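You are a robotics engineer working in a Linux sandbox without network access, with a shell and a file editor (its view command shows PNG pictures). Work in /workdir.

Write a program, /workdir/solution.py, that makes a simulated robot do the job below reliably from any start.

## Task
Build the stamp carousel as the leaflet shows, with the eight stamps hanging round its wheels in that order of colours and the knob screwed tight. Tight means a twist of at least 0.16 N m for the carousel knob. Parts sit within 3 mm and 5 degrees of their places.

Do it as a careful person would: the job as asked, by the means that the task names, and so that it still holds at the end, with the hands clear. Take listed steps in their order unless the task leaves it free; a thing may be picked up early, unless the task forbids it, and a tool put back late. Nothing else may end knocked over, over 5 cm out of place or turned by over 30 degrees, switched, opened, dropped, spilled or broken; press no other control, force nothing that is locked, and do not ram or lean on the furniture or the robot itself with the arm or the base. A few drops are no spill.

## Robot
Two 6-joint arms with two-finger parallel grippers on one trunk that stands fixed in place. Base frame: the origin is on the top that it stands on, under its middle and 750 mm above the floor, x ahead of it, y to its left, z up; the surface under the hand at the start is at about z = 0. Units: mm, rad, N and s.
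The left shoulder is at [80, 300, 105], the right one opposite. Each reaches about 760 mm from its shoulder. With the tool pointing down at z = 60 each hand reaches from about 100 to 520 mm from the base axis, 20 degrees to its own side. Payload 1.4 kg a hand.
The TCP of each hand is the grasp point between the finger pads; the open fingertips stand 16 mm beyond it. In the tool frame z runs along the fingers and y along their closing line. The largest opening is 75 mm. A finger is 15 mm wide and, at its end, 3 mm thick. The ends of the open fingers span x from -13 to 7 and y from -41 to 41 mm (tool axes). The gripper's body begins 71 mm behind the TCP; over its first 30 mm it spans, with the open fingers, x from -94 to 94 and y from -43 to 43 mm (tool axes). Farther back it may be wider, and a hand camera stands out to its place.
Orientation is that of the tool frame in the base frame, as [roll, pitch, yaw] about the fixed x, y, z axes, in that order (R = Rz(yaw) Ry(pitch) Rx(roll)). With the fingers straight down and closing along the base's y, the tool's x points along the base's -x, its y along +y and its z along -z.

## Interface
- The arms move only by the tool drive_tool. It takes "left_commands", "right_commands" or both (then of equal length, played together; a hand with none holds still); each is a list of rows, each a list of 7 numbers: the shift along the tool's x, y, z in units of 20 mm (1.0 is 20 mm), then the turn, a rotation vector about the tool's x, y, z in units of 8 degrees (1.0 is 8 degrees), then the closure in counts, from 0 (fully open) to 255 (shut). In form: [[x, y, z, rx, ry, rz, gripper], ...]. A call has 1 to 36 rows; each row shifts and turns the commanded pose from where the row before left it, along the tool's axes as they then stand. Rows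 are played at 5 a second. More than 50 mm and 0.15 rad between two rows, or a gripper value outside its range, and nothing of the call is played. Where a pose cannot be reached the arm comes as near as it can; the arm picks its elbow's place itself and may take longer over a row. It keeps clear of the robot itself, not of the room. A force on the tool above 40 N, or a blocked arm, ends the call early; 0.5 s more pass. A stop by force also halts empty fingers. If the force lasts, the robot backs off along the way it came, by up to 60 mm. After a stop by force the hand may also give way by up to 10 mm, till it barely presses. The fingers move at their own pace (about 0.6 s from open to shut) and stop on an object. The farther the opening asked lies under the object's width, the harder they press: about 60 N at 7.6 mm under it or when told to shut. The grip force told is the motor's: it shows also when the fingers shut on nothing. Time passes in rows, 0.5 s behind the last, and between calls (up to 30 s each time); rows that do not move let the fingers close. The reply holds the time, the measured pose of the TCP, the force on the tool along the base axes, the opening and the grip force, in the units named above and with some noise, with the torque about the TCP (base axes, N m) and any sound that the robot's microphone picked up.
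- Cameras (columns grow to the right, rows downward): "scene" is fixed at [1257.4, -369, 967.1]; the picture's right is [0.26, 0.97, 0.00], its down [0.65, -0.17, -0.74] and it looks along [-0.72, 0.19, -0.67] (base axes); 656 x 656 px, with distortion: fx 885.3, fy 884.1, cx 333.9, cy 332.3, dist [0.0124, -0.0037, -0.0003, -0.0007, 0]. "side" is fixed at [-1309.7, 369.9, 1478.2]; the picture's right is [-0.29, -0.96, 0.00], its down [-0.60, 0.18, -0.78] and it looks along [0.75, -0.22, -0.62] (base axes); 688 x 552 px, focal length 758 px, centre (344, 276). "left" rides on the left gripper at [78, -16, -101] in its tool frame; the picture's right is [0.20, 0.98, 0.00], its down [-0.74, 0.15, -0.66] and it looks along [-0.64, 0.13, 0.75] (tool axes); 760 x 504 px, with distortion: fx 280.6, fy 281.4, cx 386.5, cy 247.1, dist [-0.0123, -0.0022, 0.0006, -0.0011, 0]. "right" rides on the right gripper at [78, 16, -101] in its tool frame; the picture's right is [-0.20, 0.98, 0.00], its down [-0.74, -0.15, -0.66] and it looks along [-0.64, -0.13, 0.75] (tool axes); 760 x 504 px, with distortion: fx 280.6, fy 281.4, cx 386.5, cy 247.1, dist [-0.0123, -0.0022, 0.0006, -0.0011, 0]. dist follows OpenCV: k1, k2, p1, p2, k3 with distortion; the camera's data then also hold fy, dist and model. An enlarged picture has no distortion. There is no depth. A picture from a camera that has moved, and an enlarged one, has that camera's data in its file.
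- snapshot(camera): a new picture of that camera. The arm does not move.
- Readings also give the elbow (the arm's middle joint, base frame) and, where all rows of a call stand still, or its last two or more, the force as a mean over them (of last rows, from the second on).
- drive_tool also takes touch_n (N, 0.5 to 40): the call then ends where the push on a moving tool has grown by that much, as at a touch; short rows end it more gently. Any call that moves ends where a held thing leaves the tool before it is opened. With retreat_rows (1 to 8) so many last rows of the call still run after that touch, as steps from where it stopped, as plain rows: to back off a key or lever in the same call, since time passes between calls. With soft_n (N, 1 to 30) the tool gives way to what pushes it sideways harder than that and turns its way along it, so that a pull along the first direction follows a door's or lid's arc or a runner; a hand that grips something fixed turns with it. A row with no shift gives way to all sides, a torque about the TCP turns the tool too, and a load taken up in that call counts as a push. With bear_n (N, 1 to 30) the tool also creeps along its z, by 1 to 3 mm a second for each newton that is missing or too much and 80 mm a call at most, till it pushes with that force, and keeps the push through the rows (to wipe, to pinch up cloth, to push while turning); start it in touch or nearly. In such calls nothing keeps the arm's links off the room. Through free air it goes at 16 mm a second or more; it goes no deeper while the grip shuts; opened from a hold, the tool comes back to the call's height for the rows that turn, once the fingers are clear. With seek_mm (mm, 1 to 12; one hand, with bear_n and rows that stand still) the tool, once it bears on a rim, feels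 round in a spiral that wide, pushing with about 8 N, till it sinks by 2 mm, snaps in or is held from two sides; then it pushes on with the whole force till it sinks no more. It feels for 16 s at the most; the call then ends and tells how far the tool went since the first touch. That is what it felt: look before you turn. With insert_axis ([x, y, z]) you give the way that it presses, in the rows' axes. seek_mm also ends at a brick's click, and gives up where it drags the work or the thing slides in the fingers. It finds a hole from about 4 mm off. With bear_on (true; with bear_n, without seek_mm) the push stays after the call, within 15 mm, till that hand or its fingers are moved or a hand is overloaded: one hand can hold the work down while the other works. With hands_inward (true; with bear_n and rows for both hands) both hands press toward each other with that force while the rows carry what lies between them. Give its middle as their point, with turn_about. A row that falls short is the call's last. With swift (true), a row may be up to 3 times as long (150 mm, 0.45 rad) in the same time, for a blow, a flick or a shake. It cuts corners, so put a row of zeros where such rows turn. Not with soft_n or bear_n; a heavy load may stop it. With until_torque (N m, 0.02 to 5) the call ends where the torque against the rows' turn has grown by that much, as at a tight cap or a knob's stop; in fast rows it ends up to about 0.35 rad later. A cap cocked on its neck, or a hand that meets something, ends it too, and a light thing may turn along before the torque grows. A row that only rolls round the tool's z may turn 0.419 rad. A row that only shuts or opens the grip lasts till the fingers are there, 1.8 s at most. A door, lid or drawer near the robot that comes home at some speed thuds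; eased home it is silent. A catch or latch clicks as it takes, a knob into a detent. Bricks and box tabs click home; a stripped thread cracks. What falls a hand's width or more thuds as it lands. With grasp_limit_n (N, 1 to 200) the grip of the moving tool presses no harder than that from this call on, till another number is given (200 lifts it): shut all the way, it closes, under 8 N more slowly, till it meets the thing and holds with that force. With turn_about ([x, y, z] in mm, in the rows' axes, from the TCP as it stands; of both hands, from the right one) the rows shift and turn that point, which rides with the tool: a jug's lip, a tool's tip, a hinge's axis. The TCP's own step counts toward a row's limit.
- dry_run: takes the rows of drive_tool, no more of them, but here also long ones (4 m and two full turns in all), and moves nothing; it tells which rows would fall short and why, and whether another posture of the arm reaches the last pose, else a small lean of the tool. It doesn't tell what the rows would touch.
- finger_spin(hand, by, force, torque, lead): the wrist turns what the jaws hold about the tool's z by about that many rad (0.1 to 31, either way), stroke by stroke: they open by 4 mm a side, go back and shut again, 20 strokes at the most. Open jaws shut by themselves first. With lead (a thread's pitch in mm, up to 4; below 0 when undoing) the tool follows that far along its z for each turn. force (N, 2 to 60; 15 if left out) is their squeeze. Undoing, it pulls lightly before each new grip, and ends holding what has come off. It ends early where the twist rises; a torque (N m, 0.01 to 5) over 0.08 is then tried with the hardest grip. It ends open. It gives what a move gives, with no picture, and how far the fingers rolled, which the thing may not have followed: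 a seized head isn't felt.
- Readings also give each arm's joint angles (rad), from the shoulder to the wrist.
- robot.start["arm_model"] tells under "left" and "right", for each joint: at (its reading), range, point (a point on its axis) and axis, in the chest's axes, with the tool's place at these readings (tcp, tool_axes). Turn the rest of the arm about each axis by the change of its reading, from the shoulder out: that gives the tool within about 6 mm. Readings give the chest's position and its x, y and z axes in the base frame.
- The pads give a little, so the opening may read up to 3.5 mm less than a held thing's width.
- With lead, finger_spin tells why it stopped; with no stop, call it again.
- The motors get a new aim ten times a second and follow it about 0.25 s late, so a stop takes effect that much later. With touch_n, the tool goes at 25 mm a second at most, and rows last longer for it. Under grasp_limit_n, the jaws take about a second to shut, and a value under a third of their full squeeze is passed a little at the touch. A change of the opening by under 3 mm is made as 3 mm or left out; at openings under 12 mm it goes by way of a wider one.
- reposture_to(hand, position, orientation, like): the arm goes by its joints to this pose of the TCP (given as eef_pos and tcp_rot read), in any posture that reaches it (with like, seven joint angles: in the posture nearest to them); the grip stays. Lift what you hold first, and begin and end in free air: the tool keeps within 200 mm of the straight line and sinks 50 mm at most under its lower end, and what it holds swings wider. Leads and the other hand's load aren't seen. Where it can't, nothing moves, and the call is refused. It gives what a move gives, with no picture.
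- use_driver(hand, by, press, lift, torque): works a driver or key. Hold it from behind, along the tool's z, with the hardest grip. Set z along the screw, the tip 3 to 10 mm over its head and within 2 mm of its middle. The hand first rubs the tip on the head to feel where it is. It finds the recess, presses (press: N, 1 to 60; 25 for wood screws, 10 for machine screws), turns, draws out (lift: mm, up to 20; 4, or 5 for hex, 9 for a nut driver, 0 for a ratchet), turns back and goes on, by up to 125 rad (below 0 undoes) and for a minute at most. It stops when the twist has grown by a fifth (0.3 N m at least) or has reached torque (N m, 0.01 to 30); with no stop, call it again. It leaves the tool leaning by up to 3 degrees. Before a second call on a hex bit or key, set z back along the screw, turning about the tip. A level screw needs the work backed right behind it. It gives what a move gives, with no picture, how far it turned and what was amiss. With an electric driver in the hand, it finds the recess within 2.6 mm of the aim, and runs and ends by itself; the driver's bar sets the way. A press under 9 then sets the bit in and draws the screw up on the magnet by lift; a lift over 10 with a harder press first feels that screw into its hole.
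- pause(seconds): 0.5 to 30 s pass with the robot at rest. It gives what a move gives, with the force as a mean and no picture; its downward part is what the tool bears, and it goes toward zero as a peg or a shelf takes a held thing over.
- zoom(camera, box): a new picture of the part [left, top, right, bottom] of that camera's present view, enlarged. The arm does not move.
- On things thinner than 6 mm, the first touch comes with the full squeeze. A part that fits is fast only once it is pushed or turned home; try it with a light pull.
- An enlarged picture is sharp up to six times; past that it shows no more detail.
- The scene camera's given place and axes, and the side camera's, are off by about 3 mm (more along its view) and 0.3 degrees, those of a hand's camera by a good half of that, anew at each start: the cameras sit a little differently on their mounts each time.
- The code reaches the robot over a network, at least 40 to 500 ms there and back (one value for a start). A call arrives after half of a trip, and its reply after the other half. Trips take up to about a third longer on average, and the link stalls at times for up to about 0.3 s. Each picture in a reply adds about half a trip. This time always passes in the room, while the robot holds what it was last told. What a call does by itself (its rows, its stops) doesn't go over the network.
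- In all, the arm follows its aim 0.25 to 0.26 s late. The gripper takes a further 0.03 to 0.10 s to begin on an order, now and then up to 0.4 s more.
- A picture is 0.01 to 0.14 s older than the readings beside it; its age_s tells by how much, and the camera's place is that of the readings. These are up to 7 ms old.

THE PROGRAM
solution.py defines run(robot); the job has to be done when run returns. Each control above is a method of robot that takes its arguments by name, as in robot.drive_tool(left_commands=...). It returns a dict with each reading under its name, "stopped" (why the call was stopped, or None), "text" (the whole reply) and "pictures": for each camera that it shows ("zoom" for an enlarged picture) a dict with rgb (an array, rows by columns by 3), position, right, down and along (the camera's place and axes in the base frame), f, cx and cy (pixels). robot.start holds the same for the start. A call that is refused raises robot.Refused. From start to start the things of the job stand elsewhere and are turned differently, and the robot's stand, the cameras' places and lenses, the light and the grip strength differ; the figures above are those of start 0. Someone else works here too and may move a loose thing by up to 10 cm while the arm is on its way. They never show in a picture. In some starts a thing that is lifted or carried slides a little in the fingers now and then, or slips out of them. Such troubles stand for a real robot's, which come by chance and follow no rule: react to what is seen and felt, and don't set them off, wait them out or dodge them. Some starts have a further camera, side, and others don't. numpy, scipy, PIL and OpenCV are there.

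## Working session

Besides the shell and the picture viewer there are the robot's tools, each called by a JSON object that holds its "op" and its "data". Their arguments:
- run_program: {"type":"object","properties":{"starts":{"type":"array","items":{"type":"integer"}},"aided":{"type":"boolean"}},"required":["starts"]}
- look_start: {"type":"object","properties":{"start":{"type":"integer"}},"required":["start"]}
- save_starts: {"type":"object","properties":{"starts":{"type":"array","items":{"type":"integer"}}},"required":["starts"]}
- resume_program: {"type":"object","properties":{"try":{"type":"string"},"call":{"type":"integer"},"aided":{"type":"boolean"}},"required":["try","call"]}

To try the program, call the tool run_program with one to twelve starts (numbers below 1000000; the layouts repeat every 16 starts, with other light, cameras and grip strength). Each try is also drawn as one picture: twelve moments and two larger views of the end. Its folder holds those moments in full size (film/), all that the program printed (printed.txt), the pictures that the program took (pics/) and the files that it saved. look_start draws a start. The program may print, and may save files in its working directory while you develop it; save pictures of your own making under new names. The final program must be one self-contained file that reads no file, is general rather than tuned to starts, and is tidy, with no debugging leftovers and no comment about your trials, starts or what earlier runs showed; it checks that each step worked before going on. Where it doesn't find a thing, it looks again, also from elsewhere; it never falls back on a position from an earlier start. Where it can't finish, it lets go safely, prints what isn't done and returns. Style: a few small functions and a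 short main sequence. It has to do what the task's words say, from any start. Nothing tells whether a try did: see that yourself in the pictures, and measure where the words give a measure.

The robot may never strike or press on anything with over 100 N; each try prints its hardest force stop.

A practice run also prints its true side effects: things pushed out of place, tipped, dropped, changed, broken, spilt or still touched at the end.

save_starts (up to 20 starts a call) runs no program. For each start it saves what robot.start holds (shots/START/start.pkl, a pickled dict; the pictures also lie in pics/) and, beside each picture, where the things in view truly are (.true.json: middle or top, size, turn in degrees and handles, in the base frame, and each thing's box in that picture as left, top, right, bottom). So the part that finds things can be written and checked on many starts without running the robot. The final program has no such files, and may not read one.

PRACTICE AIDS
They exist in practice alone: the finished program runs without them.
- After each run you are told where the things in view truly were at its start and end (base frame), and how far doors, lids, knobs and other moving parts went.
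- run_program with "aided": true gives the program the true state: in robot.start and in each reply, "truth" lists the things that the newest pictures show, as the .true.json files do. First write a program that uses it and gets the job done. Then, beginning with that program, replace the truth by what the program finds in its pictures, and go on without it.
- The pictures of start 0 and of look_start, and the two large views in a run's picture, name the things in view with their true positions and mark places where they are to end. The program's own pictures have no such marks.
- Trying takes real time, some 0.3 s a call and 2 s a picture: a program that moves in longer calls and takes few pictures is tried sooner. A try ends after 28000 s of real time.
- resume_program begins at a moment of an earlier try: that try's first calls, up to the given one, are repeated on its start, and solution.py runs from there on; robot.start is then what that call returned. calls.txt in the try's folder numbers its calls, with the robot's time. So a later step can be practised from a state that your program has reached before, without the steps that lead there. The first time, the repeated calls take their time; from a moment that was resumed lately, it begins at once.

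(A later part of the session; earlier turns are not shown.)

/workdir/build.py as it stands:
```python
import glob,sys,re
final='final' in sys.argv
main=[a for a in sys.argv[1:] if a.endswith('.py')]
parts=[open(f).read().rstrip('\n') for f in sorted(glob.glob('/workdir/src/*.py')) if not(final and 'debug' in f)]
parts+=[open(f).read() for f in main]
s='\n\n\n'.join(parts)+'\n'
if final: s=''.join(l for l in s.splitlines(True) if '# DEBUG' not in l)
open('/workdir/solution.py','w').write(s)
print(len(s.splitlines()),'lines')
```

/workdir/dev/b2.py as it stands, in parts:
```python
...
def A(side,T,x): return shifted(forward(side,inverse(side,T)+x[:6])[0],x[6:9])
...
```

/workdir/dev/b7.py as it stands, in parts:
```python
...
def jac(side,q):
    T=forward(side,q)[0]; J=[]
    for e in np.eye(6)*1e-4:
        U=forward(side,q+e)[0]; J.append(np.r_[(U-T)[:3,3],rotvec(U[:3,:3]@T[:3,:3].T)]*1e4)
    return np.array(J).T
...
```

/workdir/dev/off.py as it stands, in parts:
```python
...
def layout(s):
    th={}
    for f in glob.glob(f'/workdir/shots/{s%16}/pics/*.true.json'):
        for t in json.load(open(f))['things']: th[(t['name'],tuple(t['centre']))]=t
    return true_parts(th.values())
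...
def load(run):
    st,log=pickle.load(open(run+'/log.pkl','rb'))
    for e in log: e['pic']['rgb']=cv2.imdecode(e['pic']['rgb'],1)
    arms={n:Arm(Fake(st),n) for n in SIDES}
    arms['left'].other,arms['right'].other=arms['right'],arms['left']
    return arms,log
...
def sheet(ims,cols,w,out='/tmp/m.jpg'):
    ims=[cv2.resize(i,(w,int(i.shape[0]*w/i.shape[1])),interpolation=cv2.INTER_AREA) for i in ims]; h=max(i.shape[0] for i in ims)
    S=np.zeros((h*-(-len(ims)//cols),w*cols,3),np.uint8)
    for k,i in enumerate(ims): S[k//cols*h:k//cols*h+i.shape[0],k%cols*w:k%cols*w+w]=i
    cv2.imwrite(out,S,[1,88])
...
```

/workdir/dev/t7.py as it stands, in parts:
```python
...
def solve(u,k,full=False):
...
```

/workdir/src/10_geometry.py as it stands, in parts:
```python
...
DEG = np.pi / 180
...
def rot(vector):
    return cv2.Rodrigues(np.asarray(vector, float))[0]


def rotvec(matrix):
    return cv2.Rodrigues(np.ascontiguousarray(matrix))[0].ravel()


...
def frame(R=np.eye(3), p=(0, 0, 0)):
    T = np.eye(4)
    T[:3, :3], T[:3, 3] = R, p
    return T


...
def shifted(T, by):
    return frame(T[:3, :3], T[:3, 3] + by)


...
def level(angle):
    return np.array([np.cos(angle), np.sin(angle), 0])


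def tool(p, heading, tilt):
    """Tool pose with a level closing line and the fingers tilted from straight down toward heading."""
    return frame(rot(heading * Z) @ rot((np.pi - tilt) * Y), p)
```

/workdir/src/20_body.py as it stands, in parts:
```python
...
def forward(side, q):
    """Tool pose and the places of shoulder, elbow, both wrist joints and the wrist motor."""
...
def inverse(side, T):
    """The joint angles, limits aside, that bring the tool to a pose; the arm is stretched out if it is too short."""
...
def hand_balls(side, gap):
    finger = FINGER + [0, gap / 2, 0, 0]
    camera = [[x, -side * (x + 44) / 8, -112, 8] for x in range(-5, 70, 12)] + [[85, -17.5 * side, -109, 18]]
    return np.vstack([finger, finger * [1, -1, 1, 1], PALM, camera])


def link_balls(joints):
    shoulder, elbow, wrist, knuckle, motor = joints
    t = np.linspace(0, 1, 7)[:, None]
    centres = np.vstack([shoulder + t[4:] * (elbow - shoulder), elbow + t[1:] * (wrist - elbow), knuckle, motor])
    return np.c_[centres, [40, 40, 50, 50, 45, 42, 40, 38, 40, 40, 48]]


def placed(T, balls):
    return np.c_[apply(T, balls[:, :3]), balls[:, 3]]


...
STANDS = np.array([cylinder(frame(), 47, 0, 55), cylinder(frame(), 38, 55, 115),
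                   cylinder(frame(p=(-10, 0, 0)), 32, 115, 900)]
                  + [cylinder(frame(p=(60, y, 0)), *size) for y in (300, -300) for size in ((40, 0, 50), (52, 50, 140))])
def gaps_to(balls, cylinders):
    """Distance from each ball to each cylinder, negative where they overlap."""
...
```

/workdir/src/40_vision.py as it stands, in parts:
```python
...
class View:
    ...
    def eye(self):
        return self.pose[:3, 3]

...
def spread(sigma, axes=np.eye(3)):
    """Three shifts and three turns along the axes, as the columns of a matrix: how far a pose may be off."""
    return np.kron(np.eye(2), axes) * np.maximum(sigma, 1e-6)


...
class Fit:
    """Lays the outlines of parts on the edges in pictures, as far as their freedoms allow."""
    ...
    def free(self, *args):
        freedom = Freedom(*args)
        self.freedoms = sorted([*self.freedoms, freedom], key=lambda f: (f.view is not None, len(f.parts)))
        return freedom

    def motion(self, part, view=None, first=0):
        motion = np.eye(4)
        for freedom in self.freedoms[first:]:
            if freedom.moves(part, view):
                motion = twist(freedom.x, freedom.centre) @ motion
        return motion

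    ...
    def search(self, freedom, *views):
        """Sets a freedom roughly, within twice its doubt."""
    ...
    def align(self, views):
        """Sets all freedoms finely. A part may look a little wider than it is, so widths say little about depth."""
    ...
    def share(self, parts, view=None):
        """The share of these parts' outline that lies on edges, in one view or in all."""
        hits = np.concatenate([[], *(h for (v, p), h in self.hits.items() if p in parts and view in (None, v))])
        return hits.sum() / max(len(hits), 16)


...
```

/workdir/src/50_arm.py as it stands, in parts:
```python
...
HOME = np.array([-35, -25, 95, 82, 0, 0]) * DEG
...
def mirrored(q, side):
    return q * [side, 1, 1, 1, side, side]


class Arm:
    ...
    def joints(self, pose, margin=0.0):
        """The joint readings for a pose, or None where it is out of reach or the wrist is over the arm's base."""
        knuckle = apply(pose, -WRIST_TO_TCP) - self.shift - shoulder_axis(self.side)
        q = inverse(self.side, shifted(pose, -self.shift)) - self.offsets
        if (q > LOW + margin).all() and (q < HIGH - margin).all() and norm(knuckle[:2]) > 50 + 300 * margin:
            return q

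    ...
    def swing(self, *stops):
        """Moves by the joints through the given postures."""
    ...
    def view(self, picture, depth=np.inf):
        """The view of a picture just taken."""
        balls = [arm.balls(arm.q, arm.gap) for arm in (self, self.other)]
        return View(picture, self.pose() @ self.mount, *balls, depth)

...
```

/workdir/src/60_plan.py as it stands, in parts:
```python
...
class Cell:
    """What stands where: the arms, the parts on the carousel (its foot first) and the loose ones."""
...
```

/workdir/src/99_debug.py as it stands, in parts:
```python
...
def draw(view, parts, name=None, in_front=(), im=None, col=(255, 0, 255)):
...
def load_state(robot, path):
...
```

```bash
cd /workdir/dev && cat > b8.py <<'EOF'
from b7 import *
log=pickle.load(open('../runs/038_start44/far.pkl','rb')); cell=load_state(None,'../runs/036_start44/state_01.pkl'); P=layout(44)
XS={'left':np.r_[np.array([0.36,0.53,-0.49,-5.95,-1.85,-0.5])*DEG,-27.4,-4.9,4.9],'right':np.r_[np.array([-0.09,1.27,0.1,2.51,-0.66,0.25])*DEG,13.9,-.9,.6]}
out=[]; last=None
for n,q,pic in log:
    if n!=sys.argv[1]: continue
    a=cell.arms[n=='right']; a.q=q; a.gap=75; a.other.q=a.other.perch; pic['rgb']=cv2.imdecode(pic['rgb'],1)
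    T=forward(a.side,q)[0]; v=a.view(pic); best=None
    gs=[m(a.side,T,XS[n]) for m in (A,B,F)]+([T@last] if last is not None else [])
    for k,g in enumerate(gs):
        v.pose=g@a.told_mount
        ft=Fit(P); ft.search(ft.free(P,v.eye(),spread([7,7,7,.025,.025,.025])),v)
        ft.align([v]); ft.freedoms[0].doubt=ft.freedoms[0].doubt*3; ft.align([v]); ft.align([v])
        if best is None or ft.share(P)>best[0]: best=ft.share(P),k,inv(ft.motion(P[0]))@g
    sh,k,Tt=best; last=inv(T)@Tt
    lin=np.linalg.solve(jac(a.side,q),np.r_[XS[n][6:9],0,0,0])
    print((q/DEG).round(),'%.2f'%sh,k,'dp',(Tt-T)[:3,3].round(),'dq',((inverse(a.side,Tt)-q-XS[n][:6])/DEG).round(1),'lin',(lin/DEG).round(1),'err A,B,F',[(int(norm((g-Tt)[:3,3])),round(float(norm(rotvec(g[:3,:3]@Tt[:3,:3].T))/DEG),1)) for g in gs[:3]],flush=True)
    out.append((q,Tt,sh))
pickle.dump(out,open(f'far_{sys.argv[1]}.pkl','wb'))
EOF
(python3 b8.py left > /tmp/l.txt & python3 b8.py right > /tmp/r.txt; wait); cat /tmp/l.txt /tmp/r.txt | sed 's/  */ /g'
```

```text
[-55. 15. 81. 40. -1. -0.] 0.75 0 dp [ -9. -17. 17.] dq [-3.6 -2.6 2.5 0.5 -2.3 -2.4] lin [-3.7 -2.5 2.1 0.5 -2.6 -2.7] err A,B,F [(3, 0.5), (3, 0.4), (3, 0.5)]
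[-55. 22. 65. 47. -1. -0.] 0.67 3 dp [-10. -18. 18.] dq [-3.4 -2.5 2.3 0.7 -2.1 -2.3] lin [-3.5 -2.7 2.6 0.1 -2.5 -2.5] err A,B,F [(2, 0.7), (2, 0.6), (1, 0.7)]
[-55. 27. 55. 52. -1. -0.] 0.49 0 dp [-13. -18. 23.] dq [-4. -1.7 -0.3 3.2 -3.1 -3. ] lin [-3.4 -2.9 3.2 -0.3 -2.4 -2.4] err A,B,F [(6, 1.1), (5, 1.1), (5, 1.2)]
[-55. 32. 45. 58. -1. -0.] 0.52 2 dp [ -7. -15. 17.] dq [-2.4 -2.2 2. 1.6 -0.9 -4.2] lin [-3.3 -3.4 4.3 -0.8 -2.3 -2.3] err A,B,F [(3, 3.0), (4, 2.8), (3, 2.8)]
[-55. 36. 37. 62. -1. -0.] 0.42 1 dp [ -8. -15. 18.] dq [-2.5 -3.2 3.6 0.6 -1. -3.2] lin [-3.3 -4.1 5.7 -1.6 -2.3 -2.3] err A,B,F [(3, 2.0), (4, 1.8), (3, 1.8)]
[-55. 40. 29. 65. -1. -0.] 0.47 1 dp [-10. -31. 12.] dq [-3.8 0.2 -0.3 0.7 -2.1 -4.6] lin [-3.2 -5.4 8.5 -3. -2.3 -2.3] err A,B,F [(15, 2.4), (14, 2.1), (15, 2.1)]
[-55. 42. 26. 67. -1. -0.] 0.44 3 dp [-11. -31. 10.] dq [-3.9 -0.7 1.7 -0.3 -2.5 -5.5] lin [-3.2 -6.4 10.4 -4. -2.3 -2.3] err A,B,F [(15, 3.1), (14, 2.9), (15, 2.9)]
[-55. 44. 21. 70. -1. -0.] 0.52 3 dp [-10. -34. 7.] dq [-4. -0.8 2.9 -1.4 -2.8 -6.4] lin [ -3.2 -10. 17.8 -7.8 -2.3 -2.3] err A,B,F [(19, 3.9), (18, 3.7), (20, 3.7)]
[-55. 44. 20. 70. -1. -0.] 0.52 3 dp [-11. -34. 7.] dq [-4.1 -1.7 4.8 -2.4 -3. -6.6] lin [ -3.2 -10.9 19.7 -8.8 -2.3 -2.3] err A,B,F [(20, 4.0), (19, 3.8), (21, 3.8)]
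[-55. 44. 20. 70. -1. -0.] 0.54 3 dp [ -9. -36. 5.] dq [-4. -0. 2. -1.2 -2.9 -6.8] lin [ -3.2 -10.8 19.6 -8.7 -2.3 -2.3] err A,B,F [(22, 4.2), (21, 3.9), (23, 4.0)]
[-30. 45. 19. 70. -1. -0.] 0.00 0 dp [-5. -8. 19.] dq [ -2.3 -11.8 20. -8.1 -1.8 -1.4] lin [ -2.3 -29.7 56.7 -27. -1.6 -1.6] err A,B,F [(0, 0.0), (1, 0.3), (60, 0.2)]
[-30. 46. 20. 71. -1. -0.] 0.00 0 dp [-4. -9. 17.] dq [ -2.3 -11.6 19.7 -8. -1.7 -1.5] lin [ -2.2 -25.9 48.9 -23.1 -1.5 -1.7] err A,B,F [(0, 0.0), (1, 0.2), (45, 0.2)]
[-30. 37. 34. 62. -1. -0.] 0.00 0 dp [-5. -8. 20.] dq [-2.4 -7.7 11.5 -3.8 -1.9 -1.4] lin [-2.3 -9.4 15.1 -5.7 -1.7 -1.6] err A,B,F [(0, 0.0), (1, 0.3), (4, 0.2)]
[-30. 32. 48. 56. -1. -0.] 0.00 0 dp [-4. -9. 19.] dq [-2.4 -6.1 8.3 -2.1 -1.8 -1.5] lin [-2.3 -6.7 9.5 -2.8 -1.6 -1.7] err A,B,F [(0, 0.0), (1, 0.3), (1, 0.3)]
[-30. 23. 65. 48. -1. -0.] 0.00 0 dp [-4. -9. 19.] dq [-2.5 -5.1 5.8 -0.7 -2. -1.6] lin [-2.5 -5.3 6.4 -1.1 -1.7 -1.8] err A,B,F [(0, 0.0), (1, 0.3), (0, 0.3)]
[-25. -10. 79. 61. 20. 16.] 0.25 0 dp [-13. -15. 29.] dq [-4. -4.3 1.2 1.4 0.3 -3. ] lin [-3.8 -4.1 2.1 1.1 -3. -2.6] err A,B,F [(13, 3.8), (11, 3.5), (13, 3.5)]
[ -5. -11. 81. 60. 40. 31.] 0.00 0 dp [-5. -0. 20.] dq [-1.7 -4.8 2.2 1.5 -1.2 -1.6] lin [-1.8 -4.9 2.7 1.3 -1.4 -1.5] err A,B,F [(1, 0.4), (1, 0.2), (1, 0.2)]
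[ 10. -11. 81. 60. 55. 44.] 0.00 0 dp [-8. 5. 17.] dq [ 0.1 -4.6 1.9 2.7 0.1 0.1] lin [ 0. -4.8 2.3 2.5 0. 0. ] err A,B,F [(0, 0.0), (0, 0.0), (0, 0.0)]
[ 20. -11. 81. 59. 65. 52.] 0.00 0 dp [-11. 7. 16.] dq [ 1.3 -4.2 1.2 4.5 1.1 1.7] lin [ 1.2 -4.3 1.4 4.4 0.9 1.8] err A,B,F [(0, 0.0), (0, 0.2), (1, 0.1)]
[ 27. -11. 81. 60. 72. 57.] 0.00 0 dp [-13. 8. 14.] dq [ 2.2 -3.3 -0. 7.1 1.8 3.9] lin [ 2. -3.4 0.2 7.1 1.5 4.1] err A,B,F [(0, 0.0), (1, 0.4), (1, 0.2)]
[ 33. -11. 81. 60. 78. 62.] 0.00 0 dp [-15. 9. 13.] dq [ 2.9 -2. -2.1 11.6 2.3 7.8] lin [ 2.6 -2.2 -1.8 11.6 2. 7.9] err A,B,F [(0, 0.0), (2, 0.6), (1, 0.2)]
[-45. -20. 101. 54. 0. 0.] 0.72 0 dp [-11. -15. 21.] dq [-6.8 -3.3 0.6 2.8 -4.9 -4.7] lin [-6.1 -2.8 0.5 2.3 -4.3 -4.4] err A,B,F [(4, 0.6), (4, 0.2), (3, 0.2)]
[-45. -31. 103. 64. 1. 0.] 0.73 1 dp [ -9. -17. 21.] dq [-8.7 -2.5 -0.2 2.6 -5.7 -5.9] lin [-8.6 -2.4 -0.4 2.7 -6. -6.2] err A,B,F [(2, 1.1), (2, 0.6), (1, 0.5)]
[-44. -37. 103. 70. 1. 1.] 0.75 2 dp [ -8. -17. 22.] dq [-10.8 -2.2 -0.7 2.7 -7.1 -7.4] lin [-11.3 -2.2 -0.9 2.9 -7.8 -8.1] err A,B,F [(1, 1.5), (3, 0.8), (0, 0.5)]
[-45. -40. 103. 74. 1. 0.] 0.76 2 dp [ -9. -15. 23.] dq [-13.7 -2.9 -0.7 2.6 -9.1 -9.5] lin [-14.4 -2. -1.2 3.1 -9.9 -10.4] err A,B,F [(2, 2.5), (6, 1.7), (1, 0.9)]
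[-44. -43. 103. 77. 1. 1.] 0.76 1 dp [ -9. -16. 24.] dq [-17. -2.9 -0.9 2.6 -11.4 -11.9] lin [-18.3 -1.8 -1.5 3.1 -12.6 -13.2] err A,B,F [(3, 3.2), (8, 2.2), (2, 0.9)]
[ 45. -37. 102. 82. -0. -2.] 0.00 0 dp [-14. 17. 17.] dq [11.2 -2.7 -1.1 4. 7.1 8.7] lin [ 9.5 -3.2 -0.9 4. 5.2 7.9] err A,B,F [(0, 0.0), (5, 1.3), (1, 1.0)]
[55. 15. 80. 40. 1. -0.] 0.95 0 dp [ 4. -9. -12.] dq [-1.2 0.1 -0.8 -0.1 -0.2 -1.2] lin [-1.7 1.7 -2.3 0.6 -1.2 -1.2] err A,B,F [(6, 1.0), (6, 1.1), (6, 1.1)]
[55. 23. 65. 47. 0. -0.] 0.95 0 dp [ 4. -9. -12.] dq [-1.1 0.1 -0.8 -0.1 -0.1 -1.1] lin [-1.6 2. -2.9 1. -1.2 -1.2] err A,B,F [(6, 1.1), (6, 1.1), (6, 1.1)]
[55. 27. 55. 53. 0. -0.] 1.00 0 dp [ 5. -8. -12.] dq [-0.9 0.8 -2.2 0.9 0.1 -1. ] lin [-1.6 2.3 -3.6 1.3 -1.1 -1.1] err A,B,F [(6, 1.0), (6, 1.1), (6, 1.1)]
[55. 32. 45. 58. 0. -0.] 0.99 0 dp [ 5. -8. -12.] dq [-0.9 0.8 -2.3 0.8 0.2 -1. ] lin [-1.6 2.8 -4.7 1.9 -1.1 -1.1] err A,B,F [(7, 1.1), (7, 1.1), (7, 1.1)]
[55. 35. 39. 60. 0. -0.] 1.00 0 dp [ 5. -7. -12.] dq [-0.9 1.8 -4.3 2. 0.1 -1.1] lin [-1.5 3.3 -5.8 2.5 -1.1 -1.1] err A,B,F [(6, 0.9), (6, 1.0), (6, 1.0)]
[55. 39. 32. 64. 0. -0.] 1.00 0 dp [ 6. -8. -13.] dq [-1.1 3. -6.5 3.1 -0.2 -1.2] lin [-1.5 4.5 -8.1 3.7 -1.1 -1.1] err A,B,F [(6, 0.8), (6, 0.9), (6, 0.9)]
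[55. 41. 28. 66. 0. -0.] 1.00 0 dp [ 6. -8. -13.] dq [-1.2 3.7 -8.1 3.8 -0.4 -1.3] lin [ -1.5 5.6 -10.5 4.9 -1.1 -1.1] err A,B,F [(6, 0.8), (6, 0.9), (6, 0.9)]
[55. 43. 23. 68. 0. -0.] 1.00 0 dp [ 6. -8. -13.] dq [-1.2 4.4 -9.6 4.6 -0.5 -1.3] lin [ -1.5 8.1 -15.5 7.4 -1.1 -1.1] err A,B,F [(6, 0.7), (7, 0.8), (7, 0.8)]
[55. 44. 21. 70. 0. -0.] 1.00 0 dp [ 6. -8. -13.] dq [-1.2 3.2 -7.1 3.4 -0.5 -1.3] lin [ -1.5 10.7 -20.9 10.2 -1.1 -1.1] err A,B,F [(6, 0.7), (7, 0.8), (10, 0.8)]
[55. 46. 17. 72. 0. -0.] 1.00 0 dp [ 6. -9. -14.] dq [-1.2 1.4 -3.3 1.4 -0.4 -1.2] lin [ -1.5 22.9 -45.9 23. -1.1 -1.1] err A,B,F [(6, 0.7), (7, 0.8), (40, 0.8)]
[30. 46. 17. 71. 1. -0.] 0.06 2 dp [-49. -30. -70.] dq [ -0.6 -27.1 57.3 -29.7 -1.1 -1.1] lin [ -1. 32. -63.9 31.9 -0.7 -0.7] err A,B,F [(82, 1.1), (73, 1.1), (5, 1.1)]
[30. 44. 23. 69. 1. -0.] 0.04 3 dp [-52. -31. -70.] dq [ -0.4 -24.8 52.6 -27.2 -0.8 -1.4] lin [ -1. 13. -25. 12. -0.7 -0.7] err A,B,F [(84, 1.4), (76, 1.4), (71, 1.4)]
[30. 39. 32. 64. 1. -0.] 0.09 3 dp [-52. -30. -73.] dq [ -0.4 -21.6 46.4 -23.9 -1. -1.6] lin [ -1. 7. -12.6 5.6 -0.7 -0.7] err A,B,F [(86, 1.7), (83, 1.7), (82, 1.7)]
[30. 33. 45. 58. 1. -0.] 0.18 3 dp [-67. -27. -90.] dq [ 2.4 -17.5 40.7 -19.2 2.5 -3.1] lin [-1. 4.5 -7.5 3. -0.7 -0.7] err A,B,F [(106, 6.5), (106, 6.5), (105, 6.5)]
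[30. 23. 64. 48. 1. -0.] 0.22 3 dp [-56. -25. -81.] dq [ 1. -12.5 30.4 -15.7 -0.3 -4.8] lin [-1.1 3.2 -4.7 1.5 -0.7 -0.8] err A,B,F [(93, 6.0), (93, 6.0), (92, 6.1)]
[ 25. -10. 80. 60. -20. -16.] 0.90 0 dp [-0. -1. -6.] dq [-0.1 0.9 -2.4 0.7 0.4 -0.4] lin [-1.6 2.6 -2.3 0.1 -1.2 -1.1] err A,B,F [(12, 1.1), (12, 1.2), (12, 1.2)]
[ 5. -10. 81. 60. -39. -32.] 0.19 3 dp [ 1. 1. -0.] dq [ 0.5 1.3 -3.8 1.1 1. -0.3] lin [-0.5 2.9 -2.5 -0.1 -0.4 -0.4] err A,B,F [(15, 1.8), (15, 1.8), (15, 1.8)]
[-10. -10. 81. 60. -54. -43.] 0.00 0 dp [ 12. 0. -11.] dq [ 0.3 2.8 -2.4 -0.7 0.2 0.4] lin [ 0.3 2.7 -2.2 -0.8 0.3 0.4] err A,B,F [(0, 0.0), (0, 0.0), (0, 0.0)]
[-20. -11. 81. 60. -64. -52.] 0.00 0 dp [ 13. 0. -10.] dq [ 0.9 2.4 -1.8 -1.8 0.6 1.4] lin [ 0.9 2.3 -1.6 -1.9 0.7 1.4] err A,B,F [(0, 0.0), (0, 0.1), (0, 0.1)]
[-27. -11. 81. 60. -71. -57.] 0.00 0 dp [14. -0. -9.] dq [ 1.2 1.9 -1.1 -3.3 0.9 2.7] lin [ 1.3 1.8 -0.9 -3.5 1. 2.7] err A,B,F [(0, 0.0), (0, 0.1), (0, 0.1)]
[-33. -10. 80. 60. -77. -62.] 0.00 0 dp [14. -1. -9.] dq [ 1.5 1.2 -0. -5.7 1.1 4.6] lin [ 1.6 1.1 0.2 -5.9 1.2 4.7] err A,B,F [(0, 0.0), (0, 0.1), (0, 0.0)]
[ 45. -20. 102. 54. -0. -0.] 0.82 0 dp [ 2. -5. -9.] dq [-1.4 0. -0.2 -0.9 -0.5 -1.4] lin [-2.8 1.9 -1.3 -0.6 -1.9 -2. ] err A,B,F [(7, 1.2), (7, 1.3), (7, 1.2)]
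[ 45. -30. 102. 63. -0. -0.] 0.84 0 dp [ 1. -4. -9.] dq [-1.5 -0.1 0.2 -1.2 -0.5 -1.5] lin [-3.9 1.8 -0.8 -0.9 -2.8 -2.8] err A,B,F [(7, 1.3), (7, 1.4), (7, 1.4)]
[ 44. -36. 102. 70. -0. -0.] 0.84 3 dp [ 0. -4. -9.] dq [-1.6 -0.3 0.4 -1.3 -0.7 -1.7] lin [-5.2 1.7 -0.5 -1.1 -3.6 -3.7] err A,B,F [(8, 1.3), (7, 1.5), (8, 1.4)]
[ 44. -40. 102. 74. -0. -0.] 0.80 0 dp [ 0. -4. -10.] dq [-2. -0.9 1.1 -1.7 -1. -2.1] lin [-6.6 1.6 -0.3 -1.2 -4.7 -4.7] err A,B,F [(8, 1.6), (8, 1.7), (8, 1.6)]
[ 44. -43. 102. 76. -0. -0.] 0.82 0 dp [-1. -5. -8.] dq [-2.8 -1.3 1. -1.6 -1.6 -2.7] lin [-8.3 1.5 -0.2 -1.3 -5.8 -5.9] err A,B,F [(9, 2.0), (9, 2.2), (10, 1.9)]
[-45. -37. 102. 82. 0. 1.] 0.59 0 dp [7. 7. 2.] dq [ 4. 1.8 -2.9 0.4 1.7 3.6] lin [ 5.5 1.9 -0.5 -1.3 3. 4.6] err A,B,F [(9, 0.8), (9, 1.0), (9, 0.9)]
```

```bash
cd /workdir/dev && cat > b9.py <<'EOF'
from b7 import *
log=[e for e in pickle.load(open('../runs/038_start44/far.pkl','rb')) if e[0]=='left']; cell=load_state(None,'../runs/036_start44/state_01.pkl'); P=layout(44)
fits=pickle.load(open('far_left.pkl','rb')); ims=[]
XS=np.r_[np.array([0.36,0.53,-0.49,-5.95,-1.85,-0.5])*DEG,-27.4,-4.9,4.9]
for k in (0,3,6,9):
    n,q,pic=log[k]; a=cell.arms[0]; a.q=q; a.other.q=a.other.perch; pic['rgb']=cv2.imdecode(pic['rgb'],1); v=a.view(pic); v.pose=A(1,forward(1,q)[0],XS)@a.told_mount
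    ims.append(draw(v,P))
sheet(ims,2,760)
EOF
python3 b9.py
```

```text
(no output)
```

View /tmp/m.jpg

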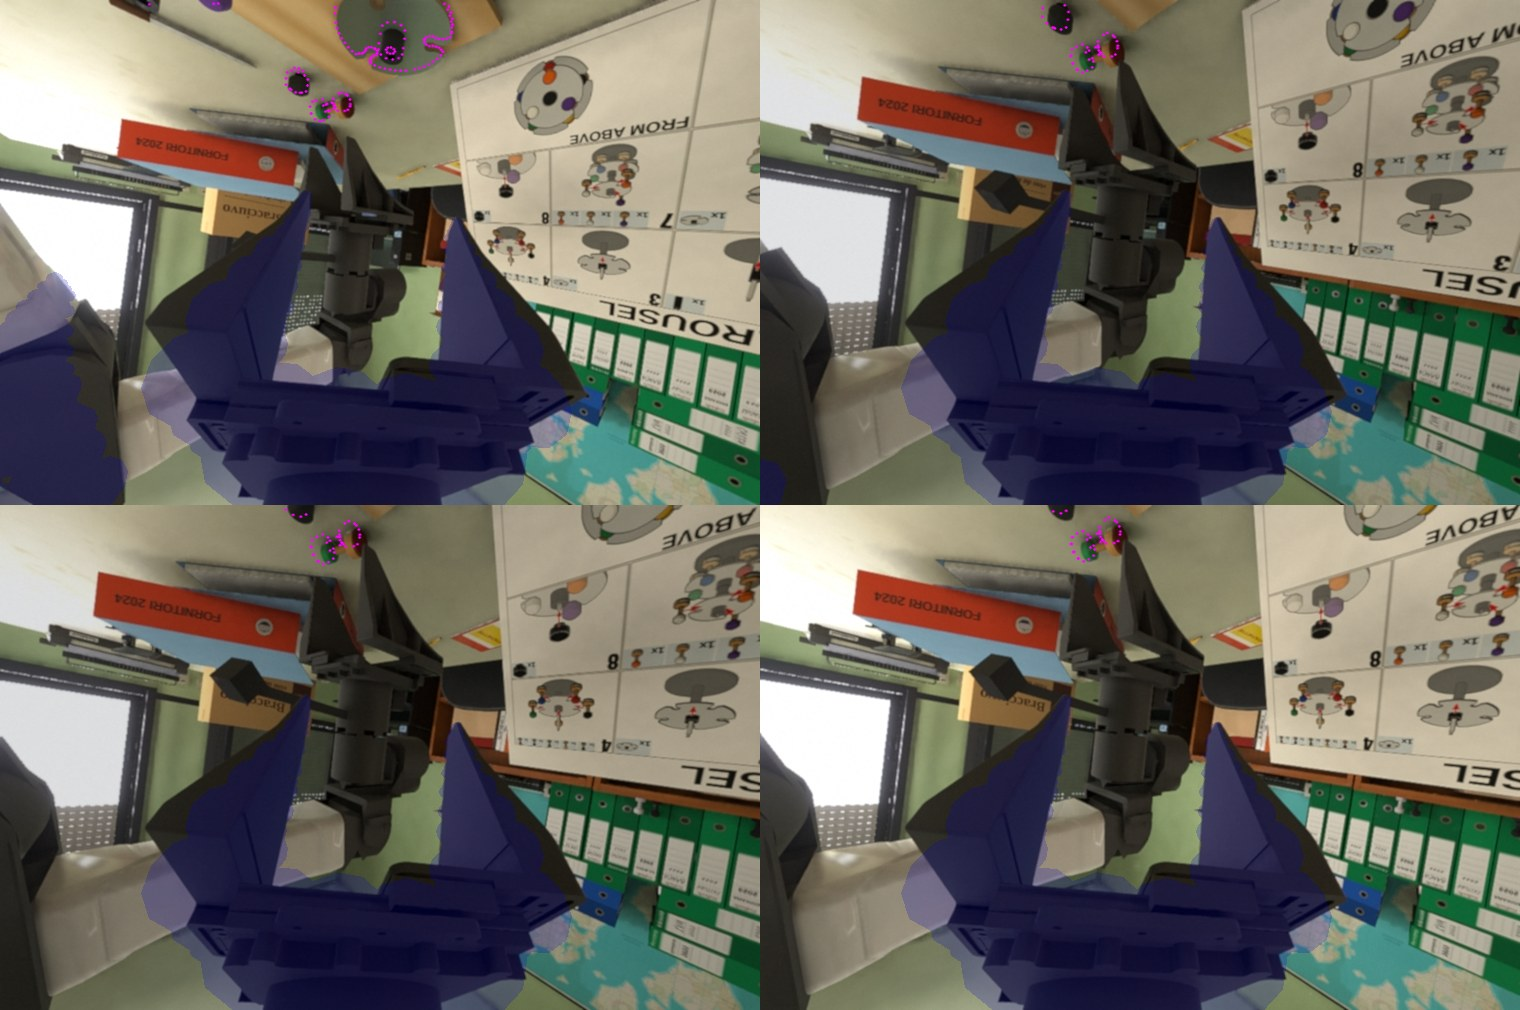

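```bash
cd /workdir
cat > dev/lim.py <<'EOF'
def run(robot):
    cell = Cell(robot)
    arm = cell.arms[0]
    arm.swing(mirrored(HOME, 1))
    rng = np.random.default_rng(1)
    def dry(qs, closure):
        path = [arm.q]
        for q in qs:
            path += list(np.linspace(path[-1], q, 11)[1:])
        poses = [forward(arm.side, q)[0] for q in path]
        steps = [inv(a) @ b for a, b in zip(poses, poses[1:])]
        rows = [[*(s[:3, 3] / 20).tolist(), *(rotvec(s[:3, :3]) / (8 * DEG)).tolist(), closure] for s in steps]
        text = robot.dry_run(**{arm.name + "_commands": rows})["text"]
        return "short" not in text, text
    def room(q):
        T, j = forward(arm.side, q)
        return gaps_to(np.vstack([placed(T, hand_balls(arm.side, 75)), link_balls(j)[3:]]), STANDS).min()
    out = []
    while len(out) < 90:
        a = rng.uniform(-180, 60) * DEG
        base = [60, 300, 0] if len(out) < 70 else [0, 0, 0]
        if len(out) >= 70: a = rng.uniform(-60, 100) * DEG
        R = tool([0, 0, 0], rng.uniform(-180, 180) * DEG, rng.uniform(0, 60) * DEG) @ frame(rot(rng.uniform(-180, 180) * DEG * Z * (len(out) % 2)))
        z = rng.uniform(10, 90)
        qs = [arm.joints(shifted(R, base + r * level(a) + z * Z), 0.03) for r in range(300, 40, -3)]
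        qs = [q for q in qs if q is not None]
        if len(qs) < 10 or abs(np.diff(qs, axis=0)).max() > 0.2: continue
        rooms = np.array([room(q) for q in qs])
        if rooms[0] < 60 or rooms.min() > -5: continue
        lo, hi = np.argmax(rooms < 55), np.argmax(rooms < -5)
        start = qs[0]
        if not dry([start, qs[lo]], 0.0)[0]: continue
        why = ""
        while hi - lo > 1:
            m = (lo + hi) // 2
            ok, text = dry([start, qs[lo], qs[m]], 0.0)
            lo, hi, why = (m, hi, why) if ok else (lo, m, text)
        out.append((qs[lo], why))
    pickle.dump(out, open("lim.pkl", "wb"))
EOF
python3 build.py dev/lim.py
```

```text
1982 lines
```

{"op": "run_program", "data": {"starts": [26], "aided": true}}

```text
start 26: the program ran to its end; ended at 48 s after 522 calls; force stops 0; side effects: none; picture: runs/039_start26/film.png
truly, at the start (base frame, mm): carousel foot middle [378.0, 160.0, 91.0], turned -111.0 degrees; spacer tube middle [257.0, 502.0, 28.0], turned -107.0 degrees; large stamp wheel middle [424.0, 347.0, 19.0], turned 10.0 degrees; urgent stamp middle [291.0, -46.0, 43.0], turned -85.0 degrees; shipped stamp middle [135.0, 317.0, 14.0], turned 80.0 degrees; checked stamp middle [232.0, -115.0, 43.0], turned -85.0 degrees; draft stamp middle [264.0, 319.0, 43.0], turned -71.0 degrees; void stamp middle [307.0, 400.0, 43.0], turned 159.0 degrees; spacer tube middle [272.0, -177.0, 36.0], turned -85.0 degrees; small stamp wheel middle [441.0, -22.0, 19.0], turned -8.0 degrees; filed stamp middle [249.0, 386.0, 43.0], turned 7.0 degrees; received stamp middle [384.0, -132.0, 43.0], turned -17.0 degrees; export stamp middle [436.0, -197.0, 43.0], turned -71.0 degrees; carousel knob middle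 [466.0, -122.0, 20.0], turned -32.0 degrees; ballpoint pen middle [321.0, -270.0, 4.0], turned -172.0 degrees; left stamp board middle [365.0, 375.0, 12.0], turned -90.0 degrees
truly, at the end (base frame, mm): carousel foot middle [378.0, 160.0, 91.0], turned -111.0 degrees; spacer tube middle [257.0, 502.0, 28.0], turned -107.0 degrees; large stamp wheel middle [424.0, 347.0, 19.0], turned 10.0 degrees; urgent stamp middle [291.0, -46.0, 43.0], turned -85.0 degrees; shipped stamp middle [135.0, 317.0, 14.0], turned 80.0 degrees; checked stamp middle [232.0, -115.0, 43.0], turned -85.0 degrees; draft stamp middle [264.0, 319.0, 43.0], turned -71.0 degrees; void stamp middle [307.0, 400.0, 43.0], turned 159.0 degrees; spacer tube middle [272.0, -177.0, 36.0], turned -85.0 degrees; small stamp wheel middle [441.0, -22.0, 19.0], turned -8.0 degrees; filed stamp middle [249.0, 386.0, 43.0], turned 7.0 degrees; received stamp middle [384.0, -132.0, 43.0], turned -17.0 degrees; export stamp middle [436.0, -197.0, 43.0], turned -71.0 degrees; carousel knob middle [466.0, -122.0, 20.0], turned -32.0 degrees; ballpoint pen middle [321.0, -270.0, 4.0], turned -172.0 degrees; right stamp board middle [341.0, -107.0, 12.0], turned -85.0 degrees
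```

```bash
cd /workdir/dev && cat > b10.py <<'EOF'
from off import *
out=pickle.load(open('../runs/039_start26/lim.pkl','rb')); rows=[]
for q,why in out:
    T,j=forward(1,q); hb=hand_balls(1,75); B=np.vstack([placed(T,hb),link_balls(j)[3:]]); g=gaps_to(B,STANDS); i,k=np.unravel_index(g.argmin(),g.shape)
    rows.append((g.min(),k,(hb[i] if i<len(hb) else np.array([i-len(hb)])).round(),B[i,:3].round(),(q/DEG).round(),why[why.find('(row')+8:][:22]))
for r in sorted(rows,key=lambda r:-r[0]): print('%.0f'%r[0],*r[1:])
EOF
python3 b10.py | sed 's/  */ /g;s/\. / /g;s/\.\]/]/g'
```

```text
44 4 [ -4 -49 -69 12] [113 206 57] [-31 -21 155 45 52 90] the arm would meet th
44 4 [-44 49 -69 12] [120 388 86] [ 65 -21 147 55 16 -78] the arm would meet th
36 4 [ -4 49 -50 12] [120 379 76] [ 57 -6 140 64 -8 -75] the arm would meet th
35 4 [ -4 49 -69 12] [112 384 62] [ 73 -18 151 48 26 -33] the arm would meet th
32 4 [ 85 -18 -109 18] [106 209 61] [-52 -47 160 15 -3 -3] the arm would meet th
31 4 [ 1 44 -24 6] [123 237 58] [-25 2 138 67 15 -38] the arm would meet th
30 2 [-82 -49 -50 12] [ 41 54 148] [-74 -41 157 18 15 19] the arm would meet th
30 4 [ 85 -18 -109 18] [ 84 342 188] [ 15 -18 135 78 19 33] the arm would meet th
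28 4 [ 85 -18 -109 18] [ 83 336 186] [ -1 -28 137 70 -8 21] the arm would meet th
28 4 [ -4 -49 -69 12] [133 245 63] [-82 -9 157 46 -43 50] the arm would meet th
27 4 [-52 -46 -36 8] [ 92 218 68] [-69 1 138 71 -4 88] the arm would meet th
25 4 [ -4 -49 -50 12] [108 375 69] [ 55 -28 148 60 18 91] the arm would meet th
21 4 [ -4 49 -69 12] [101 373 104] [ 46 -38 149 57 -7 -43] the arm would meet th
19 4 [6] [170 294 113] [ -3 -25 167 33 -50 57] the arm would meet th
18 4 [ -4 49 -69 12] [108 366 103] [ 42 -34 148 59 -8 -49] the arm would meet th
17 4 [ -4 49 -69 12] [113 361 140] [ 40 -30 139 71 0 -39] the arm would meet th
17 4 [-44 49 -50 12] [140 308 102] [ -3 -30 144 69 -11 -101] the arm would meet th
17 4 [6] [158 252 134] [-26 -39 168 29 44 -81] the arm would meet th
17 4 [ -4 49 -69 12] [126 347 94] [ 24 -29 149 58 -1 -39] the arm would meet th
17 4 [-44 49 -69 12] [138 319 124] [ 14 -42 146 65 1 -87] the arm would meet th
16 4 [ -4 49 -69 12] [106 365 129] [ 47 -35 142 66 -10 -57] the arm would meet th
16 4 [6] [102 204 159] [-66 -56 170 18 -31 -25] the arm would meet th
14 4 [ -4 49 -50 12] [134 322 89] [ 42 -18 145 66 12 -59] the arm would meet th
14 4 [ -4 49 -50 12] [119 350 114] [ 52 -34 141 71 -8 -82] the arm would meet th
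12 4 [ -4 49 -69 12] [132 321 121] [ 63 -17 148 71 41 -41] the arm would meet th
11 4 [ -4 49 -50 12] [134 303 133] [ 28 -6 136 82 17 -49] the arm would meet th
11 4 [ -4 49 -69 12] [134 291 121] [-27 -34 145 68 -1 -28] the arm would meet th
11 4 [-44 -49 -50 12] [116 348 105] [ 55 -32 144 71 15 103] the arm would meet th
10 4 [ -4 49 -69 12] [112 249 145] [-47 -35 139 72 -8 -60] the arm would meet th
10 4 [ -4 49 -50 12] [128 328 128] [ 38 -23 137 76 12 -47] the arm would meet th
10 4 [ 85 -18 -109 18] [135 271 98] [-16 -27 147 35 3 6] the arm would meet th
10 4 [ -4 -49 -69 12] [125 334 102] [ 26 -30 147 62 2 56] the arm would meet th
9 4 [ 85 -18 -109 18] [137 320 99] [ -1 -17 144 41 4 19] the arm would meet th
9 4 [ 85 -18 -109 18] [ 92 227 90] [-49 -52 154 31 -6 -6] the arm would meet th
9 4 [ -4 -49 -50 12] [131 285 115] [ -7 -25 139 78 24 96] the arm would meet th
9 4 [ -4 -49 -69 12] [130 281 93] [-17 -33 150 59 7 64] the arm would meet th
9 4 [ -4 -49 -69 12] [120 259 93] [-10 -40 152 60 33 77] the arm would meet th
9 4 [ -4 -49 -69 12] [132 304 97] [ 33 -40 152 62 38 81] the arm would meet th
8 4 [ 85 -18 -109 18] [126 257 75] [-22 -56 159 25 3 2] the arm would meet th
8 4 [ -4 -49 -50 12] [132 297 101] [ -2 -23 142 69 -8 36] the arm would meet th
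8 4 [ -4 -49 -69 12] [125 271 128] [-24 -35 142 72 21 86] the arm would meet th
7 4 [ -4 -49 -50 12] [ 89 235 133] [-74 -32 137 75 0 60] the arm would meet th
7 0 [ 5 39 14 2] [49 27 31] [-55 16 130 42 45 -94] the arm would meet th
7 4 [ -4 49 -69 12] [126 275 73] [ 4 -37 157 53 11 -62] the arm would meet th
6 4 [ 85 -18 -109 18] [136 295 88] [-54 -40 154 45 12 42] the arm would meet th
5 4 [ -4 49 -69 12] [126 319 130] [-12 -45 145 68 -29 -66] the arm would meet th
5 4 [ 85 -18 -109 18] [119 346 132] [ 81 10 147 51 45 1] the arm would meet th
5 4 [ 85 -18 -109 18] [125 301 159] [-38 -17 135 76 31 47] the arm would meet th
4 4 [ -4 -49 -50 12] [127 308 139] [ 29 -42 138 74 13 52] the arm would meet th
4 4 [ -4 -49 -69 12] [126 307 145] [ 27 -43 141 71 19 60] the arm would meet th
3 4 [ 85 -18 -109 18] [132 315 137] [-58 7 157 47 -42 26] the arm would meet th
3 0 [-82 49 -50 12] [60 12 47] [-80 15 118 68 3 93] the arm would meet th
3 0 [ -5 -39 14 2] [41 31 29] [-72 25 106 68 21 -3] the arm would meet th
2 4 [ -4 -49 -50 12] [125 311 133] [ 21 -34 137 83 29 101] the arm would meet th
2 4 [ 85 -18 -109 18] [127 274 64] [-21 -61 160 31 37 27] the arm would meet th
2 4 [ -4 49 -69 12] [125 288 95] [-51 -54 156 60 -29 -56] the arm would meet th
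2 4 [ 5 39 14 2] [113 286 48] [-43 -25 142 73 -6 -32] the arm would meet th
2 4 [ 85 -18 -109 18] [105 355 109] [-18 -29 155 44 -20 31] the arm would meet th
1 4 [ -4 49 -50 12] [119 272 138] [-25 -32 136 77 0 -51] the arm would meet th
1 4 [-24 -49 -50 12] [125 295 53] [-48 15 149 66 -37 30] the arm would meet th
1 0 [ 85 -18 -109 18] [38 54 48] [-85 31 103 71 -46 -58] the arm would meet th
1 4 [-24 -49 -50 12] [123 311 141] [ 14 -36 137 81 14 94] the arm would meet th
0 4 [ -4 -49 -69 12] [124 301 79] [ 29 -46 157 56 24 62] the arm would meet th
-0 2 [-79 10 -79 15] [ 34 16 159] [-81 -8 131 43 33 65] the arm would meet th
-0 4 [ 85 -18 -109 18] [116 258 108] [ -0 -32 148 45 -5 -13] the arm would meet th
-0 1 [ -4 49 -69 12] [49 1 98] [ -86 19 103 62 -12 -107] the arm would meet th
-1 4 [ 5 39 14 2] [ 92 258 66] [-30 3 133 83 18 -1] the arm would meet th
-1 0 [-5 39 14 2] [47 -4 6] [-72 19 114 66 48 83] the arm would meet th
-1 4 [ -4 49 -69 12] [103 255 133] [-79 -47 145 70 -31 -68] the arm would meet th
-2 4 [ -4 49 -69 12] [109 268 147] [-60 -45 142 73 -10 -42] the arm would meet th
-2 1 [ -4 -49 -50 12] [ 46 -13 75] [-85 14 111 40 7 26] 
-2 1 [ 85 -18 -109 18] [ 46 -27 109] [-73 15 110 50 -13 -70] 
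-2 4 [ 85 -18 -109 18] [124 322 54] [ 44 -42 161 26 -5 -8] 
-3 2 [7] [ 59 35 216] [-90 -17 143 34 -23 25] 
-3 4 [ 85 -18 -109 18] [127 301 73] [-39 -26 157 27 -52 6] 
-4 2 [-82 -49 -50 12] [ 24 -22 155] [-77 19 99 61 40 88] 
-4 4 [ -4 49 -69 12] [114 273 63] [-63 -35 159 60 -44 -96] 
-4 4 [ 85 -18 -109 18] [ 53 234 135] [-45 -32 144 56 -4 -17] 
-4 4 [ 85 -18 -109 18] [ 85 239 134] [-23 -16 143 60 -9 -18] 
-4 4 [ 85 -18 -109 18] [ 48 237 147] [-35 -21 148 56 24 -9] 
-4 2 [ 85 -18 -109 18] [-12 -46 188] [-81 -5 126 31 -4 -96] 
-4 1 [ -4 -49 -69 12] [ 36 28 115] [-93 -26 152 2 -26 -19] 
-4 4 [ 85 -18 -109 18] [110 338 41] [ 24 -21 154 46 52 55] 
-4 2 [4] [ 56 -1 239] [-91 23 113 30 -55 -73] 
-4 1 [ -4 -49 -50 12] [ 44 -8 115] [-88 -4 122 47 -16 -45] 
-5 4 [ 85 -18 -109 18] [111 341 134] [-36 -31 151 54 -16 30] 
-5 1 [ 85 -18 -109 18] [ 23 42 124] [ -72 -16 142 51 -5 -102] 
-5 1 [ -8 28 -79 15] [ 46 7 121] [ -91 15 105 68 -21 -113] 
-5 2 [2] [ 59 4 286] [-90 36 83 69 -13 14] 
-5 1 [ 85 -18 -109 18] [ 33 -39 111] [-82 33 85 53 -6 -32] 
```

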